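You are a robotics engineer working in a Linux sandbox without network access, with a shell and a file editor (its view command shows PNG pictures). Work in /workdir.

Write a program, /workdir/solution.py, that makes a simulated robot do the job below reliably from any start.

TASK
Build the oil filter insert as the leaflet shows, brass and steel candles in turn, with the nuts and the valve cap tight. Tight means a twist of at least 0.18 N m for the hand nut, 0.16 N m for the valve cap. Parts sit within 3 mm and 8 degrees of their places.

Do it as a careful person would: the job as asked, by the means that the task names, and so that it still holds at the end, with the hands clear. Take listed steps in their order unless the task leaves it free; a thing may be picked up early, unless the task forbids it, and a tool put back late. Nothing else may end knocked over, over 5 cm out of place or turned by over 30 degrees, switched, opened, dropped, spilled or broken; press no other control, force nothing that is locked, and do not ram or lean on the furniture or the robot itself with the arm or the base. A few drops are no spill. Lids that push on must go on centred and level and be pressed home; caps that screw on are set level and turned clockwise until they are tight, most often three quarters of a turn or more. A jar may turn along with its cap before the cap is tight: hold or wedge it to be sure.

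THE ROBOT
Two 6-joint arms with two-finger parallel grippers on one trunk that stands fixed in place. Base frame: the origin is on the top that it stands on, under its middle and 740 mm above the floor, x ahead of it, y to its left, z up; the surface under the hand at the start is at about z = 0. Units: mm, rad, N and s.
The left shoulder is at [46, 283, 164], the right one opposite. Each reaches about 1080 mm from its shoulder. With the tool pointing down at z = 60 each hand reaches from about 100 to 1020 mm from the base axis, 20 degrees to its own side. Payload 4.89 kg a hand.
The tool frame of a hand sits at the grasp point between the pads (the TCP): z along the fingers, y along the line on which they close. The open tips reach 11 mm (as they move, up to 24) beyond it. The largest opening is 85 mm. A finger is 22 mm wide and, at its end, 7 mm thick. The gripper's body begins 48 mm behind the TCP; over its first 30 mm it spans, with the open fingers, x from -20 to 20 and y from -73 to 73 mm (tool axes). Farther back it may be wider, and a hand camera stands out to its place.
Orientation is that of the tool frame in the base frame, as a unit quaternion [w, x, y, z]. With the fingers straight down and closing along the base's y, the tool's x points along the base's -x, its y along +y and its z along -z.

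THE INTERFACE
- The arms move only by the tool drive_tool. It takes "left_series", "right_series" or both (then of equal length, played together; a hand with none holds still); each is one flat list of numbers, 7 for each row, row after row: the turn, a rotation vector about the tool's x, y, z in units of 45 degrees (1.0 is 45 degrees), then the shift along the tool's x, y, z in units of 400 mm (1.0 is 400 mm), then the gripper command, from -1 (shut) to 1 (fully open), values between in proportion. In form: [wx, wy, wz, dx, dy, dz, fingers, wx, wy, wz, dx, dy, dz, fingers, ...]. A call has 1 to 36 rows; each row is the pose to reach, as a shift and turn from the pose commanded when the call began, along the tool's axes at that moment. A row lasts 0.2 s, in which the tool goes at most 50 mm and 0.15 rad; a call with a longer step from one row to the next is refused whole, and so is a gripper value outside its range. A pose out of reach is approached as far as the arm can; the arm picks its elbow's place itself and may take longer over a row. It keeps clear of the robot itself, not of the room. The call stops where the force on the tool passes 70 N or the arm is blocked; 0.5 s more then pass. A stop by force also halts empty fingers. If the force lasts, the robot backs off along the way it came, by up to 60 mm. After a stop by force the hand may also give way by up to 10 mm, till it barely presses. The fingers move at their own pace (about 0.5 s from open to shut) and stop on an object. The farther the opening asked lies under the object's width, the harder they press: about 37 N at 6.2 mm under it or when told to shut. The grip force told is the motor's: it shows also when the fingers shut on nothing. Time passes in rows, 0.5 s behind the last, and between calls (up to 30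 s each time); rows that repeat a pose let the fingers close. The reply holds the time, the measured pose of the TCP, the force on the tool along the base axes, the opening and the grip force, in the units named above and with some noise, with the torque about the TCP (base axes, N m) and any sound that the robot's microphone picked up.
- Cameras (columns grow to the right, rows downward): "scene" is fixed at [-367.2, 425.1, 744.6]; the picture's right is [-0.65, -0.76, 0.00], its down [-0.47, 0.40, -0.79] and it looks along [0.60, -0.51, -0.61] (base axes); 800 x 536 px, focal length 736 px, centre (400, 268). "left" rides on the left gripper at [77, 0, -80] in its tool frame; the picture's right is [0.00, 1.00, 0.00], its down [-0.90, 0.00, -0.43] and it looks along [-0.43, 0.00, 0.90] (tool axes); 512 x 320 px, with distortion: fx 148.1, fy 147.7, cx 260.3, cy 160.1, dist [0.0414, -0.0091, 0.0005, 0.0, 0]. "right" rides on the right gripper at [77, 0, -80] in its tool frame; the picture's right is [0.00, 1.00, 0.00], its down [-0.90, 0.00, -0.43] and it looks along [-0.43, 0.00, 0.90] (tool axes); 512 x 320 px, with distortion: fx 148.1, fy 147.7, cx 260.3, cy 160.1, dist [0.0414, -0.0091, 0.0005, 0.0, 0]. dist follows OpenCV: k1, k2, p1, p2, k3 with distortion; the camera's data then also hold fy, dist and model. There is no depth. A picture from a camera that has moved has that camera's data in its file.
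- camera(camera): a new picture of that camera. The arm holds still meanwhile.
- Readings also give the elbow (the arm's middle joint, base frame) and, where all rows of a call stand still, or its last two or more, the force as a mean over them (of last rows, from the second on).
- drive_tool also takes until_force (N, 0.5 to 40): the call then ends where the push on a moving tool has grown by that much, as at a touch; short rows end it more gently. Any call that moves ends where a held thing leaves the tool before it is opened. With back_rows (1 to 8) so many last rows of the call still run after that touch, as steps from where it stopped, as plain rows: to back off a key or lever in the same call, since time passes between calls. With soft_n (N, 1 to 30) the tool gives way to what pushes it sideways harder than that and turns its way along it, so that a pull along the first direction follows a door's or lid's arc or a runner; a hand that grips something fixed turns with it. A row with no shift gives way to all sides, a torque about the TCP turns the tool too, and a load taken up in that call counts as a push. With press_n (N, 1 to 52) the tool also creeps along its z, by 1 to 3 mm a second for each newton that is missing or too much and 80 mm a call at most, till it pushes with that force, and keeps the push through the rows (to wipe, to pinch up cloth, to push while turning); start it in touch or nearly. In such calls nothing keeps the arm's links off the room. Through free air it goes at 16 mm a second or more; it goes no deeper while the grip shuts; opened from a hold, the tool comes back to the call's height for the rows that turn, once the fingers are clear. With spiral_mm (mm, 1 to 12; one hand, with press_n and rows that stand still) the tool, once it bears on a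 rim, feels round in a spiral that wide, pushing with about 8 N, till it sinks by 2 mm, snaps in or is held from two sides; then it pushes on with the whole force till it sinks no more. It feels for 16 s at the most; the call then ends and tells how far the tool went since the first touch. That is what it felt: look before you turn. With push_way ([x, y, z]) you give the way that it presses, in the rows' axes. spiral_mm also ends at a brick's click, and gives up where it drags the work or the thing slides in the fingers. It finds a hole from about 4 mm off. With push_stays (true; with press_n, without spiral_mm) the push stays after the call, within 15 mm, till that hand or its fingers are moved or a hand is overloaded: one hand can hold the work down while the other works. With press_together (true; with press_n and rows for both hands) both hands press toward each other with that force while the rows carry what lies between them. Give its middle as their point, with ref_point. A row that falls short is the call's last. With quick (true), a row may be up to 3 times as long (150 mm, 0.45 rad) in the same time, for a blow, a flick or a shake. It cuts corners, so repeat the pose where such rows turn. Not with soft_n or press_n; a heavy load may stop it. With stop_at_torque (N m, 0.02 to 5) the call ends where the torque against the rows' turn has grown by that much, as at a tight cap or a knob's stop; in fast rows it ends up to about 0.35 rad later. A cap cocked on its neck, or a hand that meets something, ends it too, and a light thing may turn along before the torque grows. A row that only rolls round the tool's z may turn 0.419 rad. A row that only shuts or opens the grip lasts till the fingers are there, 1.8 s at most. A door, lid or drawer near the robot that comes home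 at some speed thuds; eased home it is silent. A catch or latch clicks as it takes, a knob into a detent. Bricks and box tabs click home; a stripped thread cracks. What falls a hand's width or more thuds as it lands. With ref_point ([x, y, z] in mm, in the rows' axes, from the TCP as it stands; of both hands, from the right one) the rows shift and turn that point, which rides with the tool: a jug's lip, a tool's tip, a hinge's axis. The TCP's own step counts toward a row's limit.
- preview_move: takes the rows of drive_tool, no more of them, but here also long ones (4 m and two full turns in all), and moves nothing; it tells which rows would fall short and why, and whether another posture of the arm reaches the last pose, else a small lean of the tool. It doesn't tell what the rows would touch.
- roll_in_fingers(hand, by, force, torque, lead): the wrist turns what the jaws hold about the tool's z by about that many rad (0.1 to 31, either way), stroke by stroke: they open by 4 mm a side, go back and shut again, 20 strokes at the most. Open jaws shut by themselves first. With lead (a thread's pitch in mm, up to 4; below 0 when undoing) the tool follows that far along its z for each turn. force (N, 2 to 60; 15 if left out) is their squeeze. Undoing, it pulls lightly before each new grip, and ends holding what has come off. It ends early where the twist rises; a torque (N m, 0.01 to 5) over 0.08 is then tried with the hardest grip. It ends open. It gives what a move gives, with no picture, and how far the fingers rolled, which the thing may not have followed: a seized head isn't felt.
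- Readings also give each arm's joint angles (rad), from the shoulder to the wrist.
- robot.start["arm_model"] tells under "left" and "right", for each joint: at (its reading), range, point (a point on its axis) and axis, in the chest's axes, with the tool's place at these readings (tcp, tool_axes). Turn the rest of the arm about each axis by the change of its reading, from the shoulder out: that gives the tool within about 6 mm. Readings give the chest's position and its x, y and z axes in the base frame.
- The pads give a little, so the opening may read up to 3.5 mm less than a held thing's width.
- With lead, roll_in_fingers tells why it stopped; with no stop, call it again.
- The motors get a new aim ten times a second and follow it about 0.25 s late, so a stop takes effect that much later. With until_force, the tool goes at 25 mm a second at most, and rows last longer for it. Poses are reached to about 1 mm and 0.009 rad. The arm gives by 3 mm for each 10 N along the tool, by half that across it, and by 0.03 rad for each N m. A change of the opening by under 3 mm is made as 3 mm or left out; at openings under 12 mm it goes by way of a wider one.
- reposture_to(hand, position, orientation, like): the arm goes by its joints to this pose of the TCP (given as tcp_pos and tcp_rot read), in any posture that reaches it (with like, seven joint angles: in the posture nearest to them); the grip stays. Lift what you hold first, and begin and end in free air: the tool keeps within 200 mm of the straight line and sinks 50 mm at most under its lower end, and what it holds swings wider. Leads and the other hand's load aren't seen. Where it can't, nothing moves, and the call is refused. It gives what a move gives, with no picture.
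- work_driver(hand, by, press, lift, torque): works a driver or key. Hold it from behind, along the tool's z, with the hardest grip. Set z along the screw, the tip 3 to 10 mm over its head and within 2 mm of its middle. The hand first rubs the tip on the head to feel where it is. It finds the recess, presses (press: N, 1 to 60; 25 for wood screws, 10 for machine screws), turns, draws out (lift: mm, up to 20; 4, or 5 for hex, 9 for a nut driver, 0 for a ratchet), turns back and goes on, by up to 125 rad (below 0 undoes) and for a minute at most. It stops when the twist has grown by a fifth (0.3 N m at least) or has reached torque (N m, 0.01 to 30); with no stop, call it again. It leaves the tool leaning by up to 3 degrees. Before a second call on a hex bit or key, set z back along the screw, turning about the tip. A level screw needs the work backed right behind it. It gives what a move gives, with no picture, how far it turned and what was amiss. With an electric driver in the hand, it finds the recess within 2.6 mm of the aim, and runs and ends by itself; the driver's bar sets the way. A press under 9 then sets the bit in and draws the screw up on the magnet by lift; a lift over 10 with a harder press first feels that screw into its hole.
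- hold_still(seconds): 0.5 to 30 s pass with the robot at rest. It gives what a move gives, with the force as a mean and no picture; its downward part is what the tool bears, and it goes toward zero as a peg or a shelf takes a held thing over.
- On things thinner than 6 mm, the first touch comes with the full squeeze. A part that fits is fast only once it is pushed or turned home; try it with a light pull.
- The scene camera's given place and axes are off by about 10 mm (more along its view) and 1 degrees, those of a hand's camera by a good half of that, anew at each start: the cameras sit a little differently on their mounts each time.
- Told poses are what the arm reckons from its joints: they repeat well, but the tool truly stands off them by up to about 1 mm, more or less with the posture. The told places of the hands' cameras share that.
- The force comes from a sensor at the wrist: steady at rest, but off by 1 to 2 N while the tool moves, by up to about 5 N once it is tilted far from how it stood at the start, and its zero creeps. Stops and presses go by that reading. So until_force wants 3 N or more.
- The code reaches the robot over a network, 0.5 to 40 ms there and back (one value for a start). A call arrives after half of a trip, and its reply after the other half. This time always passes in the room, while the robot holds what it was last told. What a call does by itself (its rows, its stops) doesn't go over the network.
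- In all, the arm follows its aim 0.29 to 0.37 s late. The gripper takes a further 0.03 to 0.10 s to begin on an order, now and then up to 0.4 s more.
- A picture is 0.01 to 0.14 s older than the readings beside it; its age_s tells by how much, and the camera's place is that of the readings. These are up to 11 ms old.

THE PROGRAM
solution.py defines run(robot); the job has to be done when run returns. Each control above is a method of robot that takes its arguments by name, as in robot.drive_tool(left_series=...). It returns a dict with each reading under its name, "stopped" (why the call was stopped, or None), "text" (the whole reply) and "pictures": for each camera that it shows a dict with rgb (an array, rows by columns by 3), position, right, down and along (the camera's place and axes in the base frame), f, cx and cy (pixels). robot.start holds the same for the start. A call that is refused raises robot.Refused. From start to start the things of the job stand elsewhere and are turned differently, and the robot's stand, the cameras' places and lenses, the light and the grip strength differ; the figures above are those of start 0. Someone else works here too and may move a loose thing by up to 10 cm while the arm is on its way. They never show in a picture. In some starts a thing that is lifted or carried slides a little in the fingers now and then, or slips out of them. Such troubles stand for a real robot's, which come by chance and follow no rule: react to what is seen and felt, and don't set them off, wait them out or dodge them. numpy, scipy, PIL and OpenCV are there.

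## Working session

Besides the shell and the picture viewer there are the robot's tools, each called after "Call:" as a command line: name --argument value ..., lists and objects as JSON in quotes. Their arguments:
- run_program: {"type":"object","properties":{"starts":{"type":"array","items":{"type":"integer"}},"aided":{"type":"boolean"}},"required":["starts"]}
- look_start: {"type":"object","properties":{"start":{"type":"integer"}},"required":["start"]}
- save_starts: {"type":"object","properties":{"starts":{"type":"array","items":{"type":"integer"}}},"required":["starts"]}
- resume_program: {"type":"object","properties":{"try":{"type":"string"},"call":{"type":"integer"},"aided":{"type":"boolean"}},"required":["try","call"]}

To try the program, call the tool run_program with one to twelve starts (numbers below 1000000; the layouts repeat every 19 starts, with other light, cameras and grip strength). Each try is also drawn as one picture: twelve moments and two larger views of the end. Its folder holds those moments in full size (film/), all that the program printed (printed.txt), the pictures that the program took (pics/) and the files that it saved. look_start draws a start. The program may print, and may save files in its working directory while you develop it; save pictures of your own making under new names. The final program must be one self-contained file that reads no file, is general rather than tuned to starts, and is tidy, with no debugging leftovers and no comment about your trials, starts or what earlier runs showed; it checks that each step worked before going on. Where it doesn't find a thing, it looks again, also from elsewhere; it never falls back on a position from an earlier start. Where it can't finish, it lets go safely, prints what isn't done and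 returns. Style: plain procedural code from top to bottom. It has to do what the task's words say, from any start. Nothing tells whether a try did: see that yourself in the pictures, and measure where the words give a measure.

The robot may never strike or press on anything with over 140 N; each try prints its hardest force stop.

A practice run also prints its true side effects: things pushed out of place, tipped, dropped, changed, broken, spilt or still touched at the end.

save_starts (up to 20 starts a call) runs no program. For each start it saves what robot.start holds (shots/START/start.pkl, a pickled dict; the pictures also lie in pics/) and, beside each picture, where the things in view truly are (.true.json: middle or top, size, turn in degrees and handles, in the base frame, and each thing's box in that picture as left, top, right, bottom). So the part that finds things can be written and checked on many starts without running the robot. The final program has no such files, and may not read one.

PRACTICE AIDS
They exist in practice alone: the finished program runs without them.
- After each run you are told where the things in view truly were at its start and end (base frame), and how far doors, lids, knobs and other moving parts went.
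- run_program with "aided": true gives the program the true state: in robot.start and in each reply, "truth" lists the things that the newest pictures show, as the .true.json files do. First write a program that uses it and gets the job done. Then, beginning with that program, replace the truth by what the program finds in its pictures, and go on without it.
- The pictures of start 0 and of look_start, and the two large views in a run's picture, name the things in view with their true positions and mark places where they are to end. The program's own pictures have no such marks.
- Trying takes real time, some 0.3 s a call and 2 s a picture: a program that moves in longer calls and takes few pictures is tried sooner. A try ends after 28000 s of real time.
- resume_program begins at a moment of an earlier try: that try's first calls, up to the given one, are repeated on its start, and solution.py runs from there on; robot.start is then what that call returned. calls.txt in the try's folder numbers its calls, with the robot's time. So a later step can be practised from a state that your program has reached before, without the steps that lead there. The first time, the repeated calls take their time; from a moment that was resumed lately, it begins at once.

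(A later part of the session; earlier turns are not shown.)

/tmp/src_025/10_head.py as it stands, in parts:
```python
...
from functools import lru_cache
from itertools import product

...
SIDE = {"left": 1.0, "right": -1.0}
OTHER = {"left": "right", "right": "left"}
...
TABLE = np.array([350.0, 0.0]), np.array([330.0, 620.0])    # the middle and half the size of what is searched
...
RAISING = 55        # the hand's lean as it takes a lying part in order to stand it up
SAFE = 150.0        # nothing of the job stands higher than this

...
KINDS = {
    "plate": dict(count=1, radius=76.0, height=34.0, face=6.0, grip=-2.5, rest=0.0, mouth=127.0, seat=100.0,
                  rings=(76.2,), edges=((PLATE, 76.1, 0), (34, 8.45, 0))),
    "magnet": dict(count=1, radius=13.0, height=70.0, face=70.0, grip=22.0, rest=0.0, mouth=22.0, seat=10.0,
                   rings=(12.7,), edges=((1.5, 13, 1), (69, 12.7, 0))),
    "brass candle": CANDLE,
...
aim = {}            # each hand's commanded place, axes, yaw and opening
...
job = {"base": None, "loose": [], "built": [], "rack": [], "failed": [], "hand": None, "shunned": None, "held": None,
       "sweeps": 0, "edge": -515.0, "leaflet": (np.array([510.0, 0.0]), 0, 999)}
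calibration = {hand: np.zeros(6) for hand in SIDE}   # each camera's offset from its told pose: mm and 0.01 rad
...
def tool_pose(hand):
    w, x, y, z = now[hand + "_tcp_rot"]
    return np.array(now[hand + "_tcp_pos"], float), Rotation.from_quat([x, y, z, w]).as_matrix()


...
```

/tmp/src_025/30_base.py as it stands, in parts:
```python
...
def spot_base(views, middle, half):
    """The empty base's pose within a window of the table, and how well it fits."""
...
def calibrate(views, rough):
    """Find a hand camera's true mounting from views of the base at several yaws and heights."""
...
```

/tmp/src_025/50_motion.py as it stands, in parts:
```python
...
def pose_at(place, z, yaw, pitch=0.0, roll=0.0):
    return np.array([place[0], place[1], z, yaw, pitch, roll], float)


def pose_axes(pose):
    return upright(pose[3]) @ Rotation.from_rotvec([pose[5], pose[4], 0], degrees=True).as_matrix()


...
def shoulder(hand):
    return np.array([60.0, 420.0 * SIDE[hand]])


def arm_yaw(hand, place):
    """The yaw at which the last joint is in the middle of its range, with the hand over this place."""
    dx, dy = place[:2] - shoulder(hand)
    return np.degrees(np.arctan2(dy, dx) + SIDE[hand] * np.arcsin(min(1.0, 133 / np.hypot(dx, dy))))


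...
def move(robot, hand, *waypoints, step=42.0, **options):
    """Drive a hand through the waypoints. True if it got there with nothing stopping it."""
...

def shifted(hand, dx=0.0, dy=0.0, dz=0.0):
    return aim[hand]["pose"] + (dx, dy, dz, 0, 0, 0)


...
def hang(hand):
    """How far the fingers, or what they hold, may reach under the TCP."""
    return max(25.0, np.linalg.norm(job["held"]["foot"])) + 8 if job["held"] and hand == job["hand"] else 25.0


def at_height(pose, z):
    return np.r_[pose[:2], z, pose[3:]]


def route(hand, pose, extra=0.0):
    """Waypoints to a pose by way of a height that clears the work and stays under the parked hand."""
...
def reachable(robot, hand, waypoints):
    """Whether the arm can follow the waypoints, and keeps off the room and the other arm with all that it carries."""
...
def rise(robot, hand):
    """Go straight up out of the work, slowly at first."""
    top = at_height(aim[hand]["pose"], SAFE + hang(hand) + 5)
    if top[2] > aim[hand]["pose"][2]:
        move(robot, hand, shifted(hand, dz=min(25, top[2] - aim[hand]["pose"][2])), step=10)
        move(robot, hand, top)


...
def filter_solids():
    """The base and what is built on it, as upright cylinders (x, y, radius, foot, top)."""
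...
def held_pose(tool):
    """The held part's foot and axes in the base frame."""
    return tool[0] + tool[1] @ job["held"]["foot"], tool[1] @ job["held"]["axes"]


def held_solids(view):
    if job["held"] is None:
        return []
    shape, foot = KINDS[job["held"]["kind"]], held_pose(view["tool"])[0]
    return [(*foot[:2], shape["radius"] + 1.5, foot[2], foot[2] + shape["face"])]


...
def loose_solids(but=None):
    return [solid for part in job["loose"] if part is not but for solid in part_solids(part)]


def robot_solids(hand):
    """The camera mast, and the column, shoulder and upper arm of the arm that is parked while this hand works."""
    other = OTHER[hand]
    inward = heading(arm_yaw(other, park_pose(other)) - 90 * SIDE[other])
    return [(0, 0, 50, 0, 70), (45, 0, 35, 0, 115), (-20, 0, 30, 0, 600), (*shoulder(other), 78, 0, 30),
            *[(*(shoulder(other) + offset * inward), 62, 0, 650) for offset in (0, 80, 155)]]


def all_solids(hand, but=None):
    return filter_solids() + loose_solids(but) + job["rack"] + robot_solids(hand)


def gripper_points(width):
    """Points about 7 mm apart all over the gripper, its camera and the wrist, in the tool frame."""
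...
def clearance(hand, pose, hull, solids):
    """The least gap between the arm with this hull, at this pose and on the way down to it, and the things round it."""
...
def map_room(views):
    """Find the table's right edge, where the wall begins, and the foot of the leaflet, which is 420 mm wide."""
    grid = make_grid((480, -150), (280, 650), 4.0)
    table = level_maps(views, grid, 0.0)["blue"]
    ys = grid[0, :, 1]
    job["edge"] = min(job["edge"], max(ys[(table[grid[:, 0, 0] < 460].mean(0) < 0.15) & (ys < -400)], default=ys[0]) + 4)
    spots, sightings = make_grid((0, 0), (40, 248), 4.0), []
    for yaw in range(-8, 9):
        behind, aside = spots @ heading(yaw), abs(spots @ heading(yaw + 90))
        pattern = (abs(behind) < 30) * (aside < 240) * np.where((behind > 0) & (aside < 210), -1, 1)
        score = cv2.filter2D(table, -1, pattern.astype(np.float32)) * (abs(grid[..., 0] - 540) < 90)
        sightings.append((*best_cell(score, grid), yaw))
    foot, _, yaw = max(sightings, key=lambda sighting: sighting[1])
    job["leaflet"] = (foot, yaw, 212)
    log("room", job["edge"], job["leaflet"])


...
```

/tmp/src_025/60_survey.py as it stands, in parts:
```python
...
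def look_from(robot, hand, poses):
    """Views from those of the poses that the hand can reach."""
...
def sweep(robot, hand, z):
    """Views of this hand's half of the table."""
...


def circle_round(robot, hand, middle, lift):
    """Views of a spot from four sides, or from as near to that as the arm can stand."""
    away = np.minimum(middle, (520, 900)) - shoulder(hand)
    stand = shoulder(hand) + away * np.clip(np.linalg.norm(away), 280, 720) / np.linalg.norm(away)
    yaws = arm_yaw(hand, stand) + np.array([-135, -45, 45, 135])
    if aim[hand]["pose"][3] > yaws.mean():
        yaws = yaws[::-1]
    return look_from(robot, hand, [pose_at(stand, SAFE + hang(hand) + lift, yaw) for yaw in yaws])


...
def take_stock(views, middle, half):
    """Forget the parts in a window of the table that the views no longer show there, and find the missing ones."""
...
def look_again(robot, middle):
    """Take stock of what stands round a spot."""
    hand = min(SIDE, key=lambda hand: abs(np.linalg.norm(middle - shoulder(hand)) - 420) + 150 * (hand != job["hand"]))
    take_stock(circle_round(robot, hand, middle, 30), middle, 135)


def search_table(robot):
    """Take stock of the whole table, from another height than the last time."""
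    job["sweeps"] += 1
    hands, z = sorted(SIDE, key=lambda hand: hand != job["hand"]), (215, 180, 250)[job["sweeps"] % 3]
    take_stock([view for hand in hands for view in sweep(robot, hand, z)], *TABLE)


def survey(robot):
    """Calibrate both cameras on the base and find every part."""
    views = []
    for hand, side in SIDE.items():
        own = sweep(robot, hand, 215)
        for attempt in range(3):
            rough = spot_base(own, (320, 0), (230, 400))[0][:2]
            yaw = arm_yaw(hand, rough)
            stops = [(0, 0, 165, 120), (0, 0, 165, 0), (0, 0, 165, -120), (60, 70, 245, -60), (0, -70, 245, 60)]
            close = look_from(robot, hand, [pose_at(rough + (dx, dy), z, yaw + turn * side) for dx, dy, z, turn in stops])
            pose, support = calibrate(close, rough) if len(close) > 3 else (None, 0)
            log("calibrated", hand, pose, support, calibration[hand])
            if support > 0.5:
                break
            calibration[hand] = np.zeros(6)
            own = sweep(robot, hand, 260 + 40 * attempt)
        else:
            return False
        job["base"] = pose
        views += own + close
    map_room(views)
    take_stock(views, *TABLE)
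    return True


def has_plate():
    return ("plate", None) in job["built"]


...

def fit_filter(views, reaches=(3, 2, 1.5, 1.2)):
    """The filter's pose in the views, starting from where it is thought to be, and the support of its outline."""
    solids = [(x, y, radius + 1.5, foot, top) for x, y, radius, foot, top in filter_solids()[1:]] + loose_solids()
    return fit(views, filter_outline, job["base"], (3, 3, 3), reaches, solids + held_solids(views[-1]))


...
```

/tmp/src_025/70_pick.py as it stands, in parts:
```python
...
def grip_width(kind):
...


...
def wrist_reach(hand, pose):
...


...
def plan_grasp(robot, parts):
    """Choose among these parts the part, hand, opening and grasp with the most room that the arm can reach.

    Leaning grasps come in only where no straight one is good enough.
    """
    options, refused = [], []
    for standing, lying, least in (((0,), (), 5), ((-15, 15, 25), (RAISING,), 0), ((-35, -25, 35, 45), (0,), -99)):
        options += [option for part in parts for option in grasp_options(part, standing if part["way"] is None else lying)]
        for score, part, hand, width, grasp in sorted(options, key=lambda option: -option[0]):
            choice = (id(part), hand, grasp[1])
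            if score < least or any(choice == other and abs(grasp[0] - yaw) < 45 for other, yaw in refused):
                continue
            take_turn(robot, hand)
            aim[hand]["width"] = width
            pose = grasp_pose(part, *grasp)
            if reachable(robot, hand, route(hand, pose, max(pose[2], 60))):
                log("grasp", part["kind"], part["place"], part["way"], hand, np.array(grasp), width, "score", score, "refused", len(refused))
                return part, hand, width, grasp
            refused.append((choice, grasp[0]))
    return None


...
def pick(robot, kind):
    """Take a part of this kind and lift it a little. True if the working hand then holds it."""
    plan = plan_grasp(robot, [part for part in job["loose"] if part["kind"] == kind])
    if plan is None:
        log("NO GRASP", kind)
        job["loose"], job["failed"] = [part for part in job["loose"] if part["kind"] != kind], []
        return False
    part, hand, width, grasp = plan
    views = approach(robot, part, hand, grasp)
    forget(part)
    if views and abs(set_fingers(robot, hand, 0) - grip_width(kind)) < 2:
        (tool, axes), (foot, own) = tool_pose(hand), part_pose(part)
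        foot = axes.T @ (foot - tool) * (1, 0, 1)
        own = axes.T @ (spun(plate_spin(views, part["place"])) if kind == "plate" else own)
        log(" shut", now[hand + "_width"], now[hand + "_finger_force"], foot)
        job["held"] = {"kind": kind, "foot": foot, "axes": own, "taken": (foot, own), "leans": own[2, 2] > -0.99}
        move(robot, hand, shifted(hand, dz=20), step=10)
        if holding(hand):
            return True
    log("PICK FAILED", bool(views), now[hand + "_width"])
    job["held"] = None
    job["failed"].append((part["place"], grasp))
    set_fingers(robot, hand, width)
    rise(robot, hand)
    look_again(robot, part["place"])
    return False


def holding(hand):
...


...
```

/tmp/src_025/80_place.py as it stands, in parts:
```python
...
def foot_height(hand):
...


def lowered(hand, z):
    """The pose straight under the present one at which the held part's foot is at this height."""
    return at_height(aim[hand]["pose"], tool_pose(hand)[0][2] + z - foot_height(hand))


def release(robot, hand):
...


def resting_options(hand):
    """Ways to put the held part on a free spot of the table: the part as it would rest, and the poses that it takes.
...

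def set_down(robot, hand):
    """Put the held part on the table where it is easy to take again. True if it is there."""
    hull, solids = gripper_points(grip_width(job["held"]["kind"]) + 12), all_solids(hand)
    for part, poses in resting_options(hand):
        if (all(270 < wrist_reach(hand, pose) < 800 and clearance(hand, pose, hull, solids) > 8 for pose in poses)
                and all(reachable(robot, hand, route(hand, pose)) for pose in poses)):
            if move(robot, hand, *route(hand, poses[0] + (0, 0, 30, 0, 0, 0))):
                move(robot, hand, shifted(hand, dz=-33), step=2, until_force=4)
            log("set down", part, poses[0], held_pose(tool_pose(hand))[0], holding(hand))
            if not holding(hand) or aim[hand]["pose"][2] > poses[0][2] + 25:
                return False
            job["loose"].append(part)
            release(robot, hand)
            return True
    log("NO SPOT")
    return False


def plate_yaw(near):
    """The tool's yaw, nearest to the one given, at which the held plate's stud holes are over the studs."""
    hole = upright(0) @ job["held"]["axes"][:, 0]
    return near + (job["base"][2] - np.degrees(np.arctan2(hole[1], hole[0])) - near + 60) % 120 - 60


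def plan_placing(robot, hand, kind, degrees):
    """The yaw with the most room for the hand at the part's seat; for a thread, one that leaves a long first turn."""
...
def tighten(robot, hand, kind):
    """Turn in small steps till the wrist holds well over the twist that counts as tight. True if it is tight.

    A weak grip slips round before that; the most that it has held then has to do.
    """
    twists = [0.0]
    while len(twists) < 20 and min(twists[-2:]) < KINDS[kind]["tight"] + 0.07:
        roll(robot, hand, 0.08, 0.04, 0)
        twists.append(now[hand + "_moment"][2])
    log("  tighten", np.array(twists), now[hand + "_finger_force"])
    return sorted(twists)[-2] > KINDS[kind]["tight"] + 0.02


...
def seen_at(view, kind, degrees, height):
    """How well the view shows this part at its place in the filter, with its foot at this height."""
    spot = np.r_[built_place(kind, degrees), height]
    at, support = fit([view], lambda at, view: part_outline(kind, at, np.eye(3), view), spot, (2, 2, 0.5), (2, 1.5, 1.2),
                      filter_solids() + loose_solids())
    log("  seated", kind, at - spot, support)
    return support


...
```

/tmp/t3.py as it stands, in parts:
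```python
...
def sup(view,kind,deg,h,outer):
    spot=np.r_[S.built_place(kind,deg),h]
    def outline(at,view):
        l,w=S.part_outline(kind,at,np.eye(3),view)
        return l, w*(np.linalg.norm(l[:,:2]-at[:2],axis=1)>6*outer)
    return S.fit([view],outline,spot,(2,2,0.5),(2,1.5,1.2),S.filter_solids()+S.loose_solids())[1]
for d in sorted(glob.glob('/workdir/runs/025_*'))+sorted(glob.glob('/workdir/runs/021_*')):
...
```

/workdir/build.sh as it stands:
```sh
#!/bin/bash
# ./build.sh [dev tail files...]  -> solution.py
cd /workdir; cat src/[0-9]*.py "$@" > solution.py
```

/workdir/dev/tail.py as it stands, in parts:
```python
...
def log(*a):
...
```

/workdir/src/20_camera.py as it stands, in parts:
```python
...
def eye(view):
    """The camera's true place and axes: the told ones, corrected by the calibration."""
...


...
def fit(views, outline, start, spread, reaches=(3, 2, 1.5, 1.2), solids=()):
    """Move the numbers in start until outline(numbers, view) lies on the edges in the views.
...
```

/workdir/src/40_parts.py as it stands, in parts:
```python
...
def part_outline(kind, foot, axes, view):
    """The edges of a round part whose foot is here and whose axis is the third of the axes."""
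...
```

```bash
cd /workdir && python3 - <<'E'
def sub(p, *pairs):
    p='/workdir/src/'+p; s=open(p).read()
    for a,b in pairs:
        assert s.count(a)==1,(p,a,s.count(a))
        s=s.replace(a,b)
    open(p,'w').write(s)
sub('10_head.py',("from itertools import product","from itertools import islice, product"))
sub('50_motion.py',
('''def at_height(pose, z):
    return np.r_[pose[:2], z, pose[3:]]
''','''def at_height(pose, z):
    """The pose at this height on the way down to a pose: straight over it, or back along the hand's lean beside a column."""
    beside = min(np.linalg.norm(pose[:2] - shoulder(hand)) for hand in SIDE) < 190
    return np.r_[pose[:2] - beside * (z - pose[2]) * pose_axes(pose)[:2, 2], z, pose[3:]]
'''),
('''    """Go straight up out of the work, slowly at first."""
    top = at_height(aim[hand]["pose"], SAFE + hang(hand) + 5)
    if top[2] > aim[hand]["pose"][2]:
        move(robot, hand, shifted(hand, dz=min(25, top[2] - aim[hand]["pose"][2])), step=10)
        move(robot, hand, top)
''','''    """Go up out of the work, slowly at first."""
    start, top = aim[hand]["pose"], SAFE + hang(hand) + 5
    if top > start[2]:
        move(robot, hand, at_height(start, min(start[2] + 25, top)), step=10)
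        move(robot, hand, at_height(start, top))
'''),
('''def shifted(hand, dx=0.0, dy=0.0, dz=0.0):
    return aim[hand]["pose"] + (dx, dy, dz, 0, 0, 0)
''','''def raised(pose, by):
    return pose + (0, 0, by, 0, 0, 0)
'''),
('''    """The camera mast, and the column, shoulder and upper arm of the arm that is parked while this hand works."""''',
 '''    """The camera mast, both columns, and the shoulder and upper arm of the arm that is parked while this hand works."""'''),
('''    return [(0, 0, 50, 0, 70), (45, 0, 35, 0, 115), (-20, 0, 30, 0, 600), (*shoulder(other), 78, 0, 30),
            *[''','''    return [(0, 0, 50, 0, 70), (45, 0, 35, 0, 115), (-20, 0, 30, 0, 600),
            (*shoulder(hand), 88, 0, 40), (*shoulder(other), 88, 0, 40), (*shoulder(hand), 62, 0, 230),
            *['''),
('''    job["edge"] = min(job["edge"], max(''','''    job["edge"] = min(NEAR_EDGE, max('''),
)
sub('10_head.py',('"edge": -515.0,','"edge": NEAR_EDGE,'),
('SAFE = 150.0 ','NEAR_EDGE = -515.0  # the table\'s right edge, with the wall beyond it, is never nearer than this\nSAFE = 150.0 '))
sub('70_pick.py',
('move(robot, hand, shifted(hand, dz=20), step=10)','move(robot, hand, at_height(aim[hand]["pose"], aim[hand]["pose"][2] + 20), step=10)'),
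('abs(grasp[0] - yaw) < 45','abs(grasp[0] - yaw) < 25'))
sub('60_survey.py',
('''def circle_round(robot, hand, middle, lift):
    """Views of a spot from four sides, or from as near to that as the arm can stand."""
    away = np.minimum(middle, (520, 900)) - shoulder(hand)
    stand = shoulder(hand) + away * np.clip(np.linalg.norm(away), 280, 720) / np.linalg.norm(away)
    yaws = arm_yaw(hand, stand) + np.array([-135, -45, 45, 135])
    if aim[hand]["pose"][3] > yaws.mean():
        yaws = yaws[::-1]
    return look_from(robot, hand, [pose_at(stand, SAFE + hang(hand) + lift, yaw) for yaw in yaws])
''','''def stand_for(hand, spot, least):
    """The place nearest to a spot that is in front of the leaflet and at least so far from the arm's column."""
    away = np.minimum(spot, (520, 900)) - shoulder(hand)
    return shoulder(hand) + away * np.clip(np.linalg.norm(away), least, 720) / np.linalg.norm(away)


def circle_round(robot, hand, middle, lift):
    """Views of a spot from four sides, or from as near to that as the arm can stand."""
    views = []
    for least in (280, 400):
        stand = stand_for(hand, middle, least)
        yaws = arm_yaw(hand, stand) + np.array([-135, -45, 45, 135])
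        if aim[hand]["pose"][3] > yaws.mean():
            yaws = yaws[::-1]
        if len(views) < 3:
            views += look_from(robot, hand, [pose_at(stand, SAFE + hang(hand) + lift, yaw) for yaw in yaws])
    return views
'''),
('''    take_stock(circle_round(robot, hand, middle, 30), middle, 135)
''','''    views = circle_round(robot, hand, middle, 30) or circle_round(robot, OTHER[hand], middle, 30)
    if views:
        take_stock(views, middle, 135)
'''),
('''    take_stock([view for hand in hands for view in sweep(robot, hand, z)], *TABLE)
''','''    views = [view for hand in hands for view in sweep(robot, hand, z)]
    if views:
        take_stock(views, *TABLE)
'''))
p='/workdir/src/60_survey.py'; s=open(p).read()
old=s[s.index("def survey(robot):"):s.index("def has_plate")]
new='''def calibrate_on_base(robot, hand, views):
    """Find the base, starting from this hand's views, and calibrate its camera on it. Gives the close views, or none."""
    for attempt in range(3):
        views = sweep(robot, hand, 220 + 40 * attempt) if attempt else views
        rough = spot_base(views, (320, 0), (230, 400))[0][:2]
        stand = stand_for(hand, rough, 300 + 60 * attempt)
        stops = [(0, 0, 165, 120), (0, 0, 165, 0), (0, 0, 165, -120), (60, 70, 245, -60), (0, -70, 245, 60)]
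        close = look_from(robot, hand, [pose_at(stand + (dx, dy), z, arm_yaw(hand, stand) + turn * SIDE[hand])
                                        for dx, dy, z, turn in stops])
        pose, support = calibrate(close, rough) if len(close) > 3 else (None, 0)
        log("calibrated", hand, pose, support, calibration[hand])
        if support > 0.5:
            job["base"] = pose
            return close
        calibration[hand] = np.zeros(6)
    return []


def survey(robot):
    """Map the room, calibrate both cameras and find every part. False if the base isn't found."""
    sweeps = {hand: sweep(robot, hand, 215) for hand in SIDE}
    views = sweeps["left"] + sweeps["right"]
    map_room(views)
    for hand in ("right", "left"):
        close = calibrate_on_base(robot, hand, sweeps[hand])
        if not close:
            return False
        views += close
    map_room(views)
    take_stock(views, *TABLE)
    return True


'''
s=s.replace(old,new)
s=s.replace('''def fit_filter(views, reaches=(3, 2, 1.5, 1.2)):
    """The filter's pose in the views, starting from where it is thought to be, and the support of its outline."""
    solids = [(x, y, radius + 1.5, foot, top) for x, y, radius, foot, top in filter_solids()[1:]] + loose_solids()
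    return fit(views, filter_outline, job["base"], (3, 3, 3), reaches, solids + held_solids(views[-1]))
''','''def screens():
    """The base and all else that may hide an edge of the filter, a little wider than they are."""
    return [(x, y, radius + 1.5, foot, top) for x, y, radius, foot, top in filter_solids()] + loose_solids()


def fit_filter(views, reaches=(3, 2, 1.5, 1.2)):
    """The filter's pose in the views, starting from where it is thought to be, and the support of its outline."""
    return fit(views, filter_outline, job["base"], (3, 3, 3), reaches, screens()[1:] + held_solids(views[-1]))
''')
open(p,'w').write(s)
p='/workdir/src/80_place.py'; s=open(p).read()
old=s[s.index("def set_down(robot, hand):"):s.index("def plate_yaw")]
new='''def set_down(robot, hand):
    """Put the held part on the table where it is easy to take again. True if it is there.

    If no such spot can be reached, the part is lowered where it is till it touches, and let go.
    """
    hull, solids = gripper_points(grip_width(job["held"]["kind"]) + 12), all_solids(hand)
    roomy = ((part, poses) for part, poses in resting_options(hand)
             if all(270 < wrist_reach(hand, pose) < 800 and clearance(hand, pose, hull, solids) > 8 for pose in poses))
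    for part, poses in islice(roomy, 60):
        if all(reachable(robot, hand, route(hand, pose)) for pose in poses):
            if move(robot, hand, *route(hand, raised(poses[0], 30))):
                move(robot, hand, raised(poses[0], -3), step=2, until_force=4)
            log("set down", part, poses[0], held_pose(tool_pose(hand))[0], holding(hand))
            if not holding(hand) or aim[hand]["pose"][2] > poses[0][2] + 25:
                return False
            job["loose"].append(part)
            release(robot, hand)
            return True
    log("NO SPOT")
    move(robot, hand, lowered(hand, -3), step=4, until_force=4)
    release(robot, hand)
    return False


'''
s=s.replace(old,new)
open(p,'w').write(s)
sub('80_place.py',
('''    return at_height(aim[hand]["pose"], tool_pose(hand)[0][2] + z - foot_height(hand))''',
 '''    return raised(aim[hand]["pose"], tool_pose(hand)[0][2] - aim[hand]["pose"][2] + z - foot_height(hand))'''),
('''    twists = [0.0]
    while len(twists) < 20 and min(twists[-2:]) < KINDS[kind]["tight"] + 0.07:''','''    twists = [0.0, 0.0]
    while len(twists) < 22 and sorted(twists)[-2] < KINDS[kind]["tight"] + 0.09:'''),
('''    """Turn in small steps till the wrist holds well over the twist that counts as tight. True if it is tight.''',
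 '''    """Turn in small steps till the wrist has twice held well over the twist that counts as tight. True if it is tight.'''),
('''    at, support = fit([view], lambda at, view: part_outline(kind, at, np.eye(3), view), spot, (2, 2, 0.5), (2, 1.5, 1.2),
                      filter_solids() + loose_solids())
    log("  seated", kind, at - spot, support)
''','''    support = fit([view], lambda at, view: part_outline(kind, at, np.eye(3), view), spot, (2, 2, 0.5), (2, 1.5, 1.2), screens())[1]
    log("  seated", kind, spot, support)
'''))
E
grep -n "shifted" src/*.py; ./build.sh dev/tail.py; sed -i 's/S.filter_solids()+S.loose_solids())\[1\]/S.screens() if outer else S.filter_solids()+S.loose_solids())[1]/; s/>6\*outer/>0/' /tmp/t3.py; python3 /tmp/t3.py | sed 's/outer/screens/'
```

```text
('brass candle', 'empty-aside') 54 all [0.16 0.2  0.27 0.41 0.52] screens [0.15 0.2  0.27 0.41 0.52] minrun 29.0
('brass candle', 'true') 54 all [0.68 0.76 0.86 0.94 0.98] screens [0.68 0.76 0.86 0.94 0.98] minrun 31.0
('cap', 'empty-above') 12 all [0.22 0.25 0.31 0.36 0.43] screens [0.22 0.25 0.31 0.36 0.43] minrun 25.0
('cap', 'true') 12 all [0.66 0.76 0.8  0.88 0.88] screens [0.66 0.76 0.8  0.88 0.88] minrun 27.0
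('magnet', 'true') 18 all [0.61 0.69 0.75 0.8  0.83] screens [0.61 0.69 0.75 0.8  0.83] minrun 29.0
('nut', 'empty-above') 48 all [0.05 0.13 0.17 0.25 0.3 ] screens [0.05 0.13 0.17 0.25 0.3 ] minrun 20.0
('nut', 'empty-aside') 45 all [0.   0.   0.12 0.26 0.34] screens [0.   0.   0.12 0.26 0.34] minrun 23.0
('nut', 'true') 44 all [0.4  0.52 0.67 0.78 0.85] screens [0.41 0.55 0.67 0.79 0.81] minrun 28.0
('plate', 'true') 16 all [0.88 0.92 0.93 0.98 0.99] screens [0.88 0.92 0.93 0.98 0.99] minrun 23.0
('poppet', 'empty-above') 16 all [0. 0. 0. 0. 0.] screens [0. 0. 0. 0. 0.] minrun 20.0
('poppet', 'true') 5 all [0. 0. 0. 0. 0.] screens [0. 0. 0. 0. 0.] minrun 25.0
('spacer', 'empty-aside') 51 all [0.   0.1  0.22 0.52 0.7 ] screens [0.   0.   0.22 0.37 0.58] minrun 33.0
('spacer', 'true') 51 all [0.55 0.65 0.83 0.9  0.95] screens [0.61 0.71 0.9  0.97 1.  ] minrun 33.0
('spring', 'empty-above') 5 all [0.23 0.25 0.35 0.41 0.43] screens [0.23 0.25 0.35 0.41 0.43] minrun 28.0
('spring', 'true') 12 all [0.64 0.67 0.77 0.86 0.87] screens [0.64 0.67 0.77 0.86 0.87] minrun 33.0
('steel candle', 'empty-aside') 54 all [0.   0.11 0.25 0.46 0.59] screens [0.   0.11 0.22 0.46 0.59] minrun 32.0
('steel candle', 'true') 53 all [0.56 0.62 0.76 0.86 0.92] screens [0.56 0.62 0.76 0.86 0.92] minrun 35.0
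('washer', 'empty-aside') 49 all [0.   0.   0.18 0.52 0.68] screens [0.   0.   0.   0.12 0.25] minrun 20.0
('washer', 'true') 48 all [0.47 0.58 0.78 0.88 1.  ] screens [0.38 0.91 1.   1.   1.  ] minrun 37.0
```

```bash
cd /workdir && rm -rf runs/01[0-8]_* runs/019_* runs/02[0234]_*; ./build.sh dev/tail.py && python3 -c "import solution" && python3 -m pyflakes solution.py 2>/dev/null | head; df -h /workdir | tail -1
```

```text
/dev/vda        252G  3.7G   78G   5% /
```

Call:
run_program --starts '[48,51,56,38,40,41,43,44,45,47]'

```text
start 48: the program ran to its end; ended at 812 s after 551 calls; force stops 1, the hardest at 85 N; side effects: none; picture: runs/027_start48/film.png
truly, at the start (base frame, mm): filter base middle [180.0, -121.0, 63.0], turned 90.0 degrees; magnet core middle [323.0, -69.0, 35.0], turned -42.0 degrees; brass filter candle middle [271.0, 53.0, 50.0], turned -84.0 degrees; steel filter candle middle [236.0, -249.0, 50.0], turned -52.0 degrees; brass filter candle middle [404.0, -96.0, 50.0], turned -80.0 degrees; steel filter candle middle [309.0, -224.0, 50.0], turned -111.0 degrees; brass filter candle middle [313.0, 73.0, 50.0], turned -119.0 degrees; steel filter candle middle [356.0, -240.0, 50.0], turned -75.0 degrees; spacer tube middle [342.0, -3.0, 39.0], turned -110.0 degrees; thick washer middle [469.0, -68.0, 16.0], turned -90.0 degrees; spacer tube middle [437.0, 124.0, 39.0], turned -66.0 degrees; thick washer middle [469.0, -123.0, 16.0], turned -90.0 degrees; spacer tube middle [376.0, 244.0, 39.0], turned -118.0 degrees; thick washer middle [470.0, -178.0, 16.0], turned -90.0 degrees; filter top plate middle [244.0, -493.0, 17.0], turned 66.0 degrees; valve poppet middle [241.0, 136.0, 8.0], turned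 102.0 degrees
truly, at the end (base frame, mm): filter base middle [180.0, -121.0, 63.0], turned 90.0 degrees; magnet core middle [180.0, -121.0, 45.0], turned -38.0 degrees; brass filter candle middle [232.0, -140.0, 60.0], turned 148.0 degrees; steel filter candle middle [138.0, -85.0, 60.0], turned -54.0 degrees; brass filter candle middle [171.0, -66.0, 60.0], turned -79.0 degrees; steel filter candle middle [171.0, -176.0, 60.0], turned -89.0 degrees; brass filter candle middle [137.0, -157.0, 60.0], turned -172.0 degrees; steel filter candle middle [233.0, -102.0, 60.0], turned -173.0 degrees; spacer tube middle [209.0, -72.0, 61.0], turned -74.0 degrees; thick washer middle [124.0, -120.0, 108.0], turned -164.0 degrees; spacer tube middle [125.0, -120.0, 61.0], turned -87.0 degrees; thick washer middle [208.0, -72.0, 108.0], turned 16.0 degrees; spacer tube middle [209.0, -170.0, 61.0], turned -63.0 degrees; thick washer middle [341.0, -139.0, 2.0], turned -84.0 degrees; filter top plate middle [180.0, -120.0, 117.0], turned 90.0 degrees; valve poppet middle [241.0, 136.0, 8.0], turned 102.0 degrees
Not done: a washer could not be fitted. Not in place: washer, nut, nut, nut, poppet, spring, cap.

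start 51: the program ran to its end; ended at 1250 s after 756 calls; force stops 0; side effects: none; picture: runs/027_start51/film.png
truly, at the start (base frame, mm): filter base middle [320.0, 73.0, 63.0], turned 94.0 degrees; magnet core middle [468.0, -126.0, 35.0], turned -119.0 degrees; brass filter candle middle [222.0, 227.0, 50.0], turned -67.0 degrees; steel filter candle middle [144.0, -5.0, 50.0], turned -109.0 degrees; brass filter candle middle [352.0, 246.0, 50.0], turned -100.0 degrees; steel filter candle middle [290.0, -63.0, 50.0], turned -106.0 degrees; brass filter candle middle [401.0, 215.0, 50.0], turned -72.0 degrees; steel filter candle middle [404.0, -86.0, 50.0], turned -85.0 degrees; spacer tube middle [340.0, 190.0, 39.0], turned -58.0 degrees; thick washer middle [465.0, 130.0, 16.0], turned -90.0 degrees; spacer tube middle [458.0, 362.0, 39.0], turned -79.0 degrees; thick washer middle [465.0, 75.0, 16.0], turned -90.0 degrees; spacer tube middle [557.0, 365.0, 39.0], turned -97.0 degrees; thick washer middle [465.0, 20.0, 16.0], turned -90.0 degrees; filter top plate middle [194.0, -217.0, 17.0], turned -47.0 degrees; valve spring middle [91.0, 208.0, 10.0], turned 79.0 degrees
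truly, at the end (base frame, mm): filter base middle [319.0, 73.0, 63.0], turned 93.0 degrees; steel filter candle middle [274.0, 107.0, 59.0], turned 134.0 degrees; brass filter candle middle [278.0, 35.0, 59.0], turned 53.0 degrees; steel filter candle middle [312.0, 18.0, 59.0], turned -131.0 degrees; brass filter candle middle [306.0, 128.0, 59.0], turned -101.0 degrees; steel filter candle middle [370.0, 95.0, 59.0], turned -45.0 degrees; filter top plate middle [320.0, 74.0, 117.0], turned -27.0 degrees; hand nut middle [350.0, 26.0, 117.0], turned 92.0 degrees; hand nut middle [344.0, 123.0, 117.0], turned 107.0 degrees; hand nut middle [263.0, 70.0, 117.0], turned 84.0 degrees; valve cap middle [320.0, 74.0, 135.0], turned -24.0 degrees
The filter insert is built; its nuts and cap are tight.

start 56: the program ran to its end; ended at 1704 s after 956 calls; force stops 0; side effects: none; picture: runs/027_start56/film.png
truly, at the start (base frame, mm): filter base middle [334.0, -129.0, 63.0], turned -93.0 degrees; magnet core middle [463.0, -265.0, 35.0], turned 158.0 degrees; brass filter candle middle [216.0, -113.0, 50.0], turned -62.0 degrees; steel filter candle middle [252.0, -306.0, 50.0], turned -81.0 degrees; brass filter candle middle [261.0, -3.0, 50.0], turned -89.0 degrees; steel filter candle middle [313.0, -287.0, 50.0], turned -103.0 degrees; brass filter candle middle [359.0, 35.0, 50.0], turned -60.0 degrees; steel filter candle middle [415.0, -288.0, 50.0], turned -111.0 degrees; spacer tube middle [297.0, 82.0, 39.0], turned -90.0 degrees; thick washer middle [465.0, -70.0, 16.0], turned -90.0 degrees; spacer tube middle [487.0, 113.0, 39.0], turned -79.0 degrees; thick washer middle [465.0, -125.0, 16.0], turned -90.0 degrees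; spacer tube middle [322.0, 241.0, 39.0], turned -93.0 degrees; thick washer middle [465.0, -180.0, 16.0], turned -90.0 degrees; filter top plate middle [314.0, -440.0, 17.0], turned -154.0 degrees; valve poppet middle [572.0, 102.0, 8.0], turned -97.0 degrees
truly, at the end (base frame, mm): filter base middle [334.0, -129.0, 63.0], turned -93.0 degrees; brass filter candle middle [341.0, -185.0, 59.0], turned 55.0 degrees; steel filter candle middle [347.0, -74.0, 59.0], turned -53.0 degrees; brass filter candle middle [379.0, -95.0, 59.0], turned 80.0 degrees; steel filter candle middle [375.0, -167.0, 59.0], turned -23.0 degrees; brass filter candle middle [283.0, -107.0, 59.0], turned -98.0 degrees; steel filter candle middle [281.0, -146.0, 59.0], turned -63.0 degrees; filter top plate middle [334.0, -129.0, 117.0], turned 147.0 degrees; valve poppet middle [334.0, -130.0, 114.0], turned -120.0 degrees; valve spring middle [334.0, -130.0, 132.0], turned -32.0 degrees; hand nut middle [390.0, -132.0, 117.0], turned 127.0 degrees; hand nut middle [309.0, -79.0, 117.0], turned 170.0 degrees; hand nut middle [304.0, -176.0, 117.0], turned -116.0 degrees; valve cap middle [180.0, -41.0, 12.0], turned 69.0 degrees
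Not done: a cap could not be fitted. Not in place: cap.

start 38: the program ran to its end; ended at 1061 s after 669 calls; force stops 0; side effects: none; picture: runs/027_start38/film.png
truly, at the start (base frame, mm): filter base middle [309.0, -119.0, 63.0], turned -96.0 degrees; magnet core middle [448.0, -292.0, 35.0], turned 142.0 degrees; brass filter candle middle [232.0, 3.0, 50.0], turned -91.0 degrees; steel filter candle middle [307.0, -290.0, 50.0], turned -99.0 degrees; brass filter candle middle [312.0, 20.0, 50.0], turned -65.0 degrees; steel filter candle middle [244.0, -238.0, 50.0], turned -105.0 degrees; brass filter candle middle [401.0, -8.0, 50.0], turned -94.0 degrees; steel filter candle middle [378.0, -308.0, 50.0], turned -68.0 degrees; spacer tube middle [508.0, -26.0, 39.0], turned -118.0 degrees; thick washer middle [455.0, -104.0, 16.0], turned -93.0 degrees; spacer tube middle [300.0, 65.0, 39.0], turned -61.0 degrees; thick washer middle [452.0, -159.0, 16.0], turned -93.0 degrees; spacer tube middle [325.0, 232.0, 39.0], turned -96.0 degrees; thick washer middle [449.0, -213.0, 16.0], turned -93.0 degrees; valve poppet middle [186.0, 13.0, 8.0], turned -67.0 degrees; valve spring middle [74.0, 113.0, 10.0], turned 1.0 degrees
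truly, at the end (base frame, mm): filter base middle [309.0, -119.0, 63.0], turned -96.0 degrees; brass filter candle middle [314.0, -175.0, 59.0], turned 29.0 degrees; steel filter candle middle [349.0, -159.0, 59.0], turned 13.0 degrees; brass filter candle middle [356.0, -87.0, 59.0], turned -29.0 degrees; steel filter candle middle [325.0, -65.0, 59.0], turned -70.0 degrees; brass filter candle middle [259.0, -94.0, 59.0], turned -123.0 degrees; steel filter candle middle [255.0, -132.0, 59.0], turned -121.0 degrees; thick washer middle [365.0, -124.0, 108.0], turned -24.0 degrees; spacer tube middle [286.0, -67.0, 61.0], turned -13.0 degrees; filter top plate middle [309.0, -119.0, 117.0], turned 144.0 degrees; hand nut middle [286.0, -68.0, 117.0], turned 34.0 degrees; hand nut middle [365.0, -124.0, 117.0], turned 47.0 degrees; hand nut middle [276.0, -164.0, 117.0], turned -61.0 degrees; valve cap middle [309.0, -119.0, 135.0], turned 170.0 degrees
The filter insert is built; its nuts and cap are tight.

start 40: the program ran to its end; ended at 1161 s after 712 calls; force stops 0; side effects: none; picture: runs/027_start40/film.png
truly, at the start (base frame, mm): filter base middle [300.0, 75.0, 63.0], turned 3.0 degrees; magnet core middle [262.0, -112.0, 35.0], turned -62.0 degrees; brass filter candle middle [168.0, 73.0, 50.0], turned -104.0 degrees; steel filter candle middle [191.0, 28.0, 50.0], turned -96.0 degrees; brass filter candle middle [302.0, 234.0, 50.0], turned -123.0 degrees; steel filter candle middle [302.0, -61.0, 50.0], turned -56.0 degrees; brass filter candle middle [399.0, 216.0, 50.0], turned -66.0 degrees; steel filter candle middle [405.0, -89.0, 50.0], turned -112.0 degrees; spacer tube middle [330.0, 339.0, 39.0],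 turned -114.0 degrees; thick washer middle [454.0, 109.0, 16.0], turned -97.0 degrees; spacer tube middle [389.0, 368.0, 39.0], turned -59.0 degrees; thick washer middle [447.0, 54.0, 16.0], turned -97.0 degrees; spacer tube middle [378.0, 262.0, 39.0], turned -95.0 degrees; thick washer middle [440.0, 0.0, 16.0], turned -97.0 degrees; filter top plate middle [191.0, -253.0, 17.0], turned -134.0 degrees; valve poppet middle [83.0, 108.0, 8.0], turned -20.0 degrees
truly, at the end (base frame, mm): filter base middle [300.0, 75.0, 63.0], turned 3.0 degrees; brass filter candle middle [355.0, 87.0, 59.0], turned -169.0 degrees; steel filter candle middle [244.0, 82.0, 59.0], turned -47.0 degrees; brass filter candle middle [262.0, 116.0, 59.0], turned -127.0 degrees; steel filter candle middle [333.0, 119.0, 59.0], turned -159.0 degrees; brass filter candle middle [283.0, 22.0, 59.0], turned 92.0 degrees; steel filter candle middle [321.0, 23.0, 59.0], turned -30.0 degrees; thick washer middle [252.0, 45.0, 108.0], turned 17.0 degrees; spacer tube middle [253.0, 44.0, 61.0], turned -85.0 degrees; filter top plate middle [299.0, 75.0, 117.0], turned -118.0 degrees; hand nut middle [297.0, 131.0, 117.0], turned -113.0 degrees; hand nut middle [252.0, 45.0, 117.0], turned -60.0 degrees; hand nut middle [349.0, 49.0, 117.0], turned -57.0 degrees; valve cap middle [299.0, 75.0, 135.0], turned 157.0 degrees
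The filter insert is built; its nuts and cap are tight.

start 41: the program ran to its end; ended at 1216 s after 790 calls; force stops 0; side effects: none; picture: runs/027_start41/film.png
truly, at the start (base frame, mm): filter base middle [282.0, -138.0, 63.0], turned -91.0 degrees; magnet core middle [443.0, -393.0, 35.0], turned -163.0 degrees; brass filter candle middle [121.0, -124.0, 50.0], turned -117.0 degrees; steel filter candle middle [238.0, -274.0, 50.0], turned -111.0 degrees; brass filter candle middle [275.0, -28.0, 50.0], turned -60.0 degrees; steel filter candle middle [309.0, -289.0, 50.0], turned -67.0 degrees; brass filter candle middle [387.0, 44.0, 50.0], turned -81.0 degrees; steel filter candle middle [352.0, -272.0, 50.0], turned -93.0 degrees; spacer tube middle [454.0, 52.0, 39.0], turned -114.0 degrees; thick washer middle [433.0, -105.0, 16.0], turned -82.0 degrees; spacer tube middle [313.0, 177.0, 39.0], turned -74.0 degrees; thick washer middle [441.0, -159.0, 16.0], turned -82.0 degrees; spacer tube middle [478.0, 93.0, 39.0], turned -82.0 degrees; thick washer middle [448.0, -214.0, 16.0], turned -82.0 degrees; filter top plate middle [303.0, -435.0, 17.0], turned -25.0 degrees; valve poppet middle [311.0, 242.0, 8.0], turned -58.0 degrees
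truly, at the end (base frame, mm): filter base middle [282.0, -138.0, 63.0], turned -91.0 degrees; magnet core middle [282.0, -138.0, 45.0], turned -147.0 degrees; brass filter candle middle [325.0, -103.0, 59.0], turned 82.0 degrees; steel filter candle middle [293.0, -84.0, 59.0], turned -78.0 degrees; brass filter candle middle [290.0, -193.0, 59.0], turned 27.0 degrees; brass filter candle middle [230.0, -118.0, 59.0], turned -75.0 degrees; steel filter candle middle [229.0, -156.0, 59.0], turned -165.0 degrees; thick washer middle [253.0, -186.0, 108.0], turned -93.0 degrees; spacer tube middle [255.0, -89.0, 61.0], turned -48.0 degrees; thick washer middle [255.0, -89.0, 108.0], turned -70.0 degrees; thick washer middle [338.0, -139.0, 108.0], turned -19.0 degrees; filter top plate middle [282.0, -138.0, 117.0], turned -91.0 degrees; valve poppet middle [271.0, -43.0, 8.0], turned 70.0 degrees; valve spring middle [418.0, 147.0, 10.0], turned 124.0 degrees; hand nut middle [338.0, -139.0, 117.0], turned 84.0 degrees; hand nut middle [255.0, -89.0, 117.0], turned -76.0 degrees
Not done: a poppet could not be fitted. Not in place: poppet, spring, cap.

start 43: the program ran to its end; ended at 1019 s after 624 calls; force stops 0; side effects: none; picture: runs/027_start43/film.png
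truly, at the start (base frame, mm): filter base middle [309.0, -67.0, 63.0], turned -81.0 degrees; magnet core middle [115.0, -231.0, 35.0], turned -56.0 degrees; brass filter candle middle [140.0, 8.0, 50.0], turned -52.0 degrees; steel filter candle middle [290.0, -255.0, 50.0], turned -106.0 degrees; brass filter candle middle [342.0, 67.0, 50.0], turned -68.0 degrees; steel filter candle middle [263.0, -190.0, 50.0], turned -121.0 degrees; brass filter candle middle [406.0, 55.0, 50.0], turned -82.0 degrees; steel filter candle middle [376.0, -224.0, 50.0], turned -93.0 degrees; spacer tube middle [293.0, 102.0, 39.0], turned -104.0 degrees; thick washer middle [467.0, -17.0, 16.0], turned -91.0 degrees; spacer tube middle [455.0, 157.0, 39.0], turned -64.0 degrees; thick washer middle [466.0, -72.0, 16.0], turned -91.0 degrees; spacer tube middle [491.0, 159.0, 39.0], turned -93.0 degrees; thick washer middle [465.0, -127.0, 16.0], turned -91.0 degrees; filter top plate middle [363.0, -391.0, 17.0], turned -43.0 degrees; valve poppet middle [150.0, -38.0, 8.0], turned -153.0 degrees
truly, at the end (base frame, mm): filter base middle [309.0, -67.0, 63.0], turned -80.0 degrees; brass filter candle middle [328.0, -119.0, 59.0], turned 55.0 degrees; steel filter candle middle [358.0, -95.0, 59.0], turned 6.0 degrees; brass filter candle middle [255.0, -56.0, 59.0], turned 20.0 degrees; steel filter candle middle [310.0, -10.0, 59.0], turned 139.0 degrees; brass filter candle middle [345.0, -24.0, 59.0], turned 165.0 degrees; steel filter candle middle [260.0, -94.0, 59.0], turned -125.0 degrees; spacer tube middle [274.0, -24.0, 61.0], turned -49.0 degrees; thick washer middle [364.0, -57.0, 108.0], turned -119.0 degrees; filter top plate middle [309.0, -67.0, 117.0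], turned -80.0 degrees; hand nut middle [274.0, -23.0, 117.0], turned -163.0 degrees; hand nut middle [290.0, -119.0, 117.0], turned -73.0 degrees; hand nut middle [365.0, -57.0, 117.0], turned 130.0 degrees; valve cap middle [309.0, -67.0, 135.0], turned -59.0 degrees
The filter insert is built; its nuts and cap are tight.

start 44: the program ran to its end; ended at 1054 s after 605 calls; force stops 0; side effects: none; picture: runs/027_start44/film.png
truly, at the start (base frame, mm): filter base middle [281.0, -145.0, 63.0], turned 93.0 degrees; magnet core middle [401.0, -330.0, 35.0], turned -30.0 degrees; brass filter candle middle [139.0, -122.0, 50.0], turned -70.0 degrees; steel filter candle middle [144.0, -198.0, 50.0], turned -88.0 degrees; brass filter candle middle [341.0, 30.0, 50.0], turned -107.0 degrees; steel filter candle middle [397.0, -193.0, 50.0], turned -108.0 degrees; brass filter candle middle [275.0, 70.0, 50.0], turned -84.0 degrees; steel filter candle middle [343.0, -280.0, 50.0], turned -74.0 degrees; spacer tube middle [528.0, 21.0, 39.0], turned -67.0 degrees; thick washer middle [464.0, -55.0, 16.0], turned -93.0 degrees; spacer tube middle [326.0, 148.0, 39.0], turned -123.0 degrees; thick washer middle [462.0, -110.0, 16.0], turned -93.0 degrees; spacer tube middle [350.0, 81.0, 39.0], turned -92.0 degrees; thick washer middle [459.0, -165.0, 16.0], turned -93.0 degrees; filter top plate middle [256.0, -399.0, 17.0], turned 13.0 degrees; valve poppet middle [477.0, 237.0, 8.0], turned 19.0 degrees
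truly, at the end (base frame, mm): filter base middle [281.0, -146.0, 63.0], turned 91.0 degrees; brass filter candle middle [270.0, -91.0, 59.0], turned -54.0 degrees; steel filter candle middle [333.0, -126.0, 59.0], turned -40.0 degrees; brass filter candle middle [238.0, -183.0, 59.0], turned 28.0 degrees; steel filter candle middle [238.0, -111.0, 59.0], turned -109.0 degrees; spacer tube middle [308.0, -97.0, 61.0], turned -63.0 degrees; filter top plate middle [280.0, -147.0, 117.0], turned -29.0 degrees; hand nut middle [225.0, -147.0, 117.0], turned 70.0 degrees; hand nut middle [310.0, -194.0, 117.0], turned 159.0 degrees; hand nut middle [308.0, -97.0, 117.0], turned 19.0 degrees; valve cap middle [280.0, -147.0, 135.0], turned -179.0 degrees
The filter insert is built; its nuts and cap are tight.

start 45: the program ran to its end; ended at 1048 s after 619 calls; force stops 0; side effects: none; picture: runs/027_start45/film.png
truly, at the start (base frame, mm): filter base middle [333.0, -28.0, 63.0], turned -95.0 degrees; magnet core middle [210.0, -47.0, 35.0], turned 121.0 degrees; brass filter candle middle [200.0, 76.0, 50.0], turned -69.0 degrees; steel filter candle middle [190.0, -104.0, 50.0], turned -84.0 degrees; brass filter candle middle [272.0, 84.0, 50.0], turned -71.0 degrees; steel filter candle middle [271.0, -141.0, 50.0], turned -59.0 degrees; brass filter candle middle [354.0, 126.0, 50.0], turned -94.0 degrees; steel filter candle middle [432.0, -154.0, 50.0], turned -105.0 degrees; spacer tube middle [509.0, 167.0, 39.0], turned -60.0 degrees; thick washer middle [478.0, 44.0, 16.0], turned -91.0 degrees; spacer tube middle [420.0, 164.0, 39.0], turned -75.0 degrees; thick washer middle [478.0, -10.0, 16.0], turned -91.0 degrees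; spacer tube middle [344.0, 166.0, 39.0], turned -74.0 degrees; thick washer middle [477.0, -65.0, 16.0], turned -91.0 degrees; filter top plate middle [207.0, -296.0, 17.0], turned -75.0 degrees; valve poppet middle [326.0, 391.0, 8.0], turned -108.0 degrees
truly, at the end (base frame, mm): filter base middle [333.0, -28.0, 63.0], turned -96.0 degrees; brass filter candle middle [337.0, -83.0, 59.0], turned 0.0 degrees; steel filter candle middle [279.0, -42.0, 59.0], turned -32.0 degrees; brass filter candle middle [283.0, -3.0, 59.0], turned -39.0 degrees; steel filter candle middle [371.0, -68.0, 59.0], turned -127.0 degrees; brass filter candle middle [379.0, 4.0, 59.0], turned -133.0 degrees; steel filter candle middle [348.0, 26.0, 59.0], turned -151.0 degrees; thick washer middle [388.0, -34.0, 108.0], turned 179.0 degrees; filter top plate middle [333.0, -28.0, 117.0], turned -96.0 degrees; valve spring middle [333.0, -29.0, 132.0], turned -125.0 degrees; hand nut middle [388.0, -33.0, 117.0], turned 63.0 degrees; hand nut middle [300.0, -73.0, 117.0], turned 17.0 degrees; hand nut middle [310.0, 23.0, 117.0], turned -117.0 degrees; valve cap middle [333.0, -28.0, 135.0], turned 61.0 degrees
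The filter insert is built; its nuts and cap are tight.

start 47: the program ran to its end; ended at 1186 s after 704 calls; force stops 0; side effects: none; picture: runs/027_start47/film.png
truly, at the start (base frame, mm): filter base middle [330.0, -14.0, 63.0], turned -97.0 degrees; magnet core middle [322.0, -291.0, 35.0], turned -40.0 degrees; brass filter candle middle [188.0, 108.0, 50.0], turned -73.0 degrees; steel filter candle middle [310.0, -203.0, 50.0], turned -77.0 degrees; brass filter candle middle [280.0, 117.0, 50.0], turned -92.0 degrees; steel filter candle middle [226.0, -152.0, 50.0], turned -60.0 degrees; brass filter candle middle [295.0, 165.0, 50.0], turned -68.0 degrees; steel filter candle middle [421.0, -184.0, 50.0], turned -81.0 degrees; spacer tube middle [393.0, 95.0, 39.0], turned -98.0 degrees; thick washer middle [465.0, 30.0, 16.0], turned -90.0 degrees; spacer tube middle [489.0, 131.0, 39.0], turned -77.0 degrees; thick washer middle [465.0, -25.0, 16.0], turned -90.0 degrees; spacer tube middle [449.0, 300.0, 39.0], turned -89.0 degrees; thick washer middle [465.0, -80.0, 16.0], turned -90.0 degrees; filter top plate middle [187.0, -273.0, 17.0], turned -86.0 degrees; valve poppet middle [238.0, 222.0, 8.0], turned 123.0 degrees
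truly, at the end (base frame, mm): filter base middle [330.0, -14.0, 63.0], turned -98.0 degrees; brass filter candle middle [280.0, 12.0, 59.0], turned -59.0 degrees; steel filter candle middle [368.0, -56.0, 59.0], turned 39.0 degrees; brass filter candle middle [332.0, -69.0, 59.0], turned -43.0 degrees; steel filter candle middle [347.0, 39.0, 59.0], turned -130.0 degrees; brass filter candle middle [377.0, 16.0, 59.0], turned 125.0 degrees; steel filter candle middle [275.0, -26.0, 59.0], turned -33.0 degrees; thick washer middle [295.0, -59.0, 108.0], turned 41.0 degrees; thick washer middle [386.0, -22.0, 108.0], turned 95.0 degrees; filter top plate middle [330.0, -14.0, 117.0], turned -97.0 degrees; hand nut middle [296.0, -58.0, 117.0], turned -44.0 degrees; hand nut middle [385.0, -21.0, 117.0], turned 138.0 degrees; hand nut middle [309.0, 38.0, 117.0], turned -154.0 degrees; valve cap middle [330.0, -14.0, 135.0], turned 113.0 degrees
The filter insert is built; its nuts and cap are tight.
```

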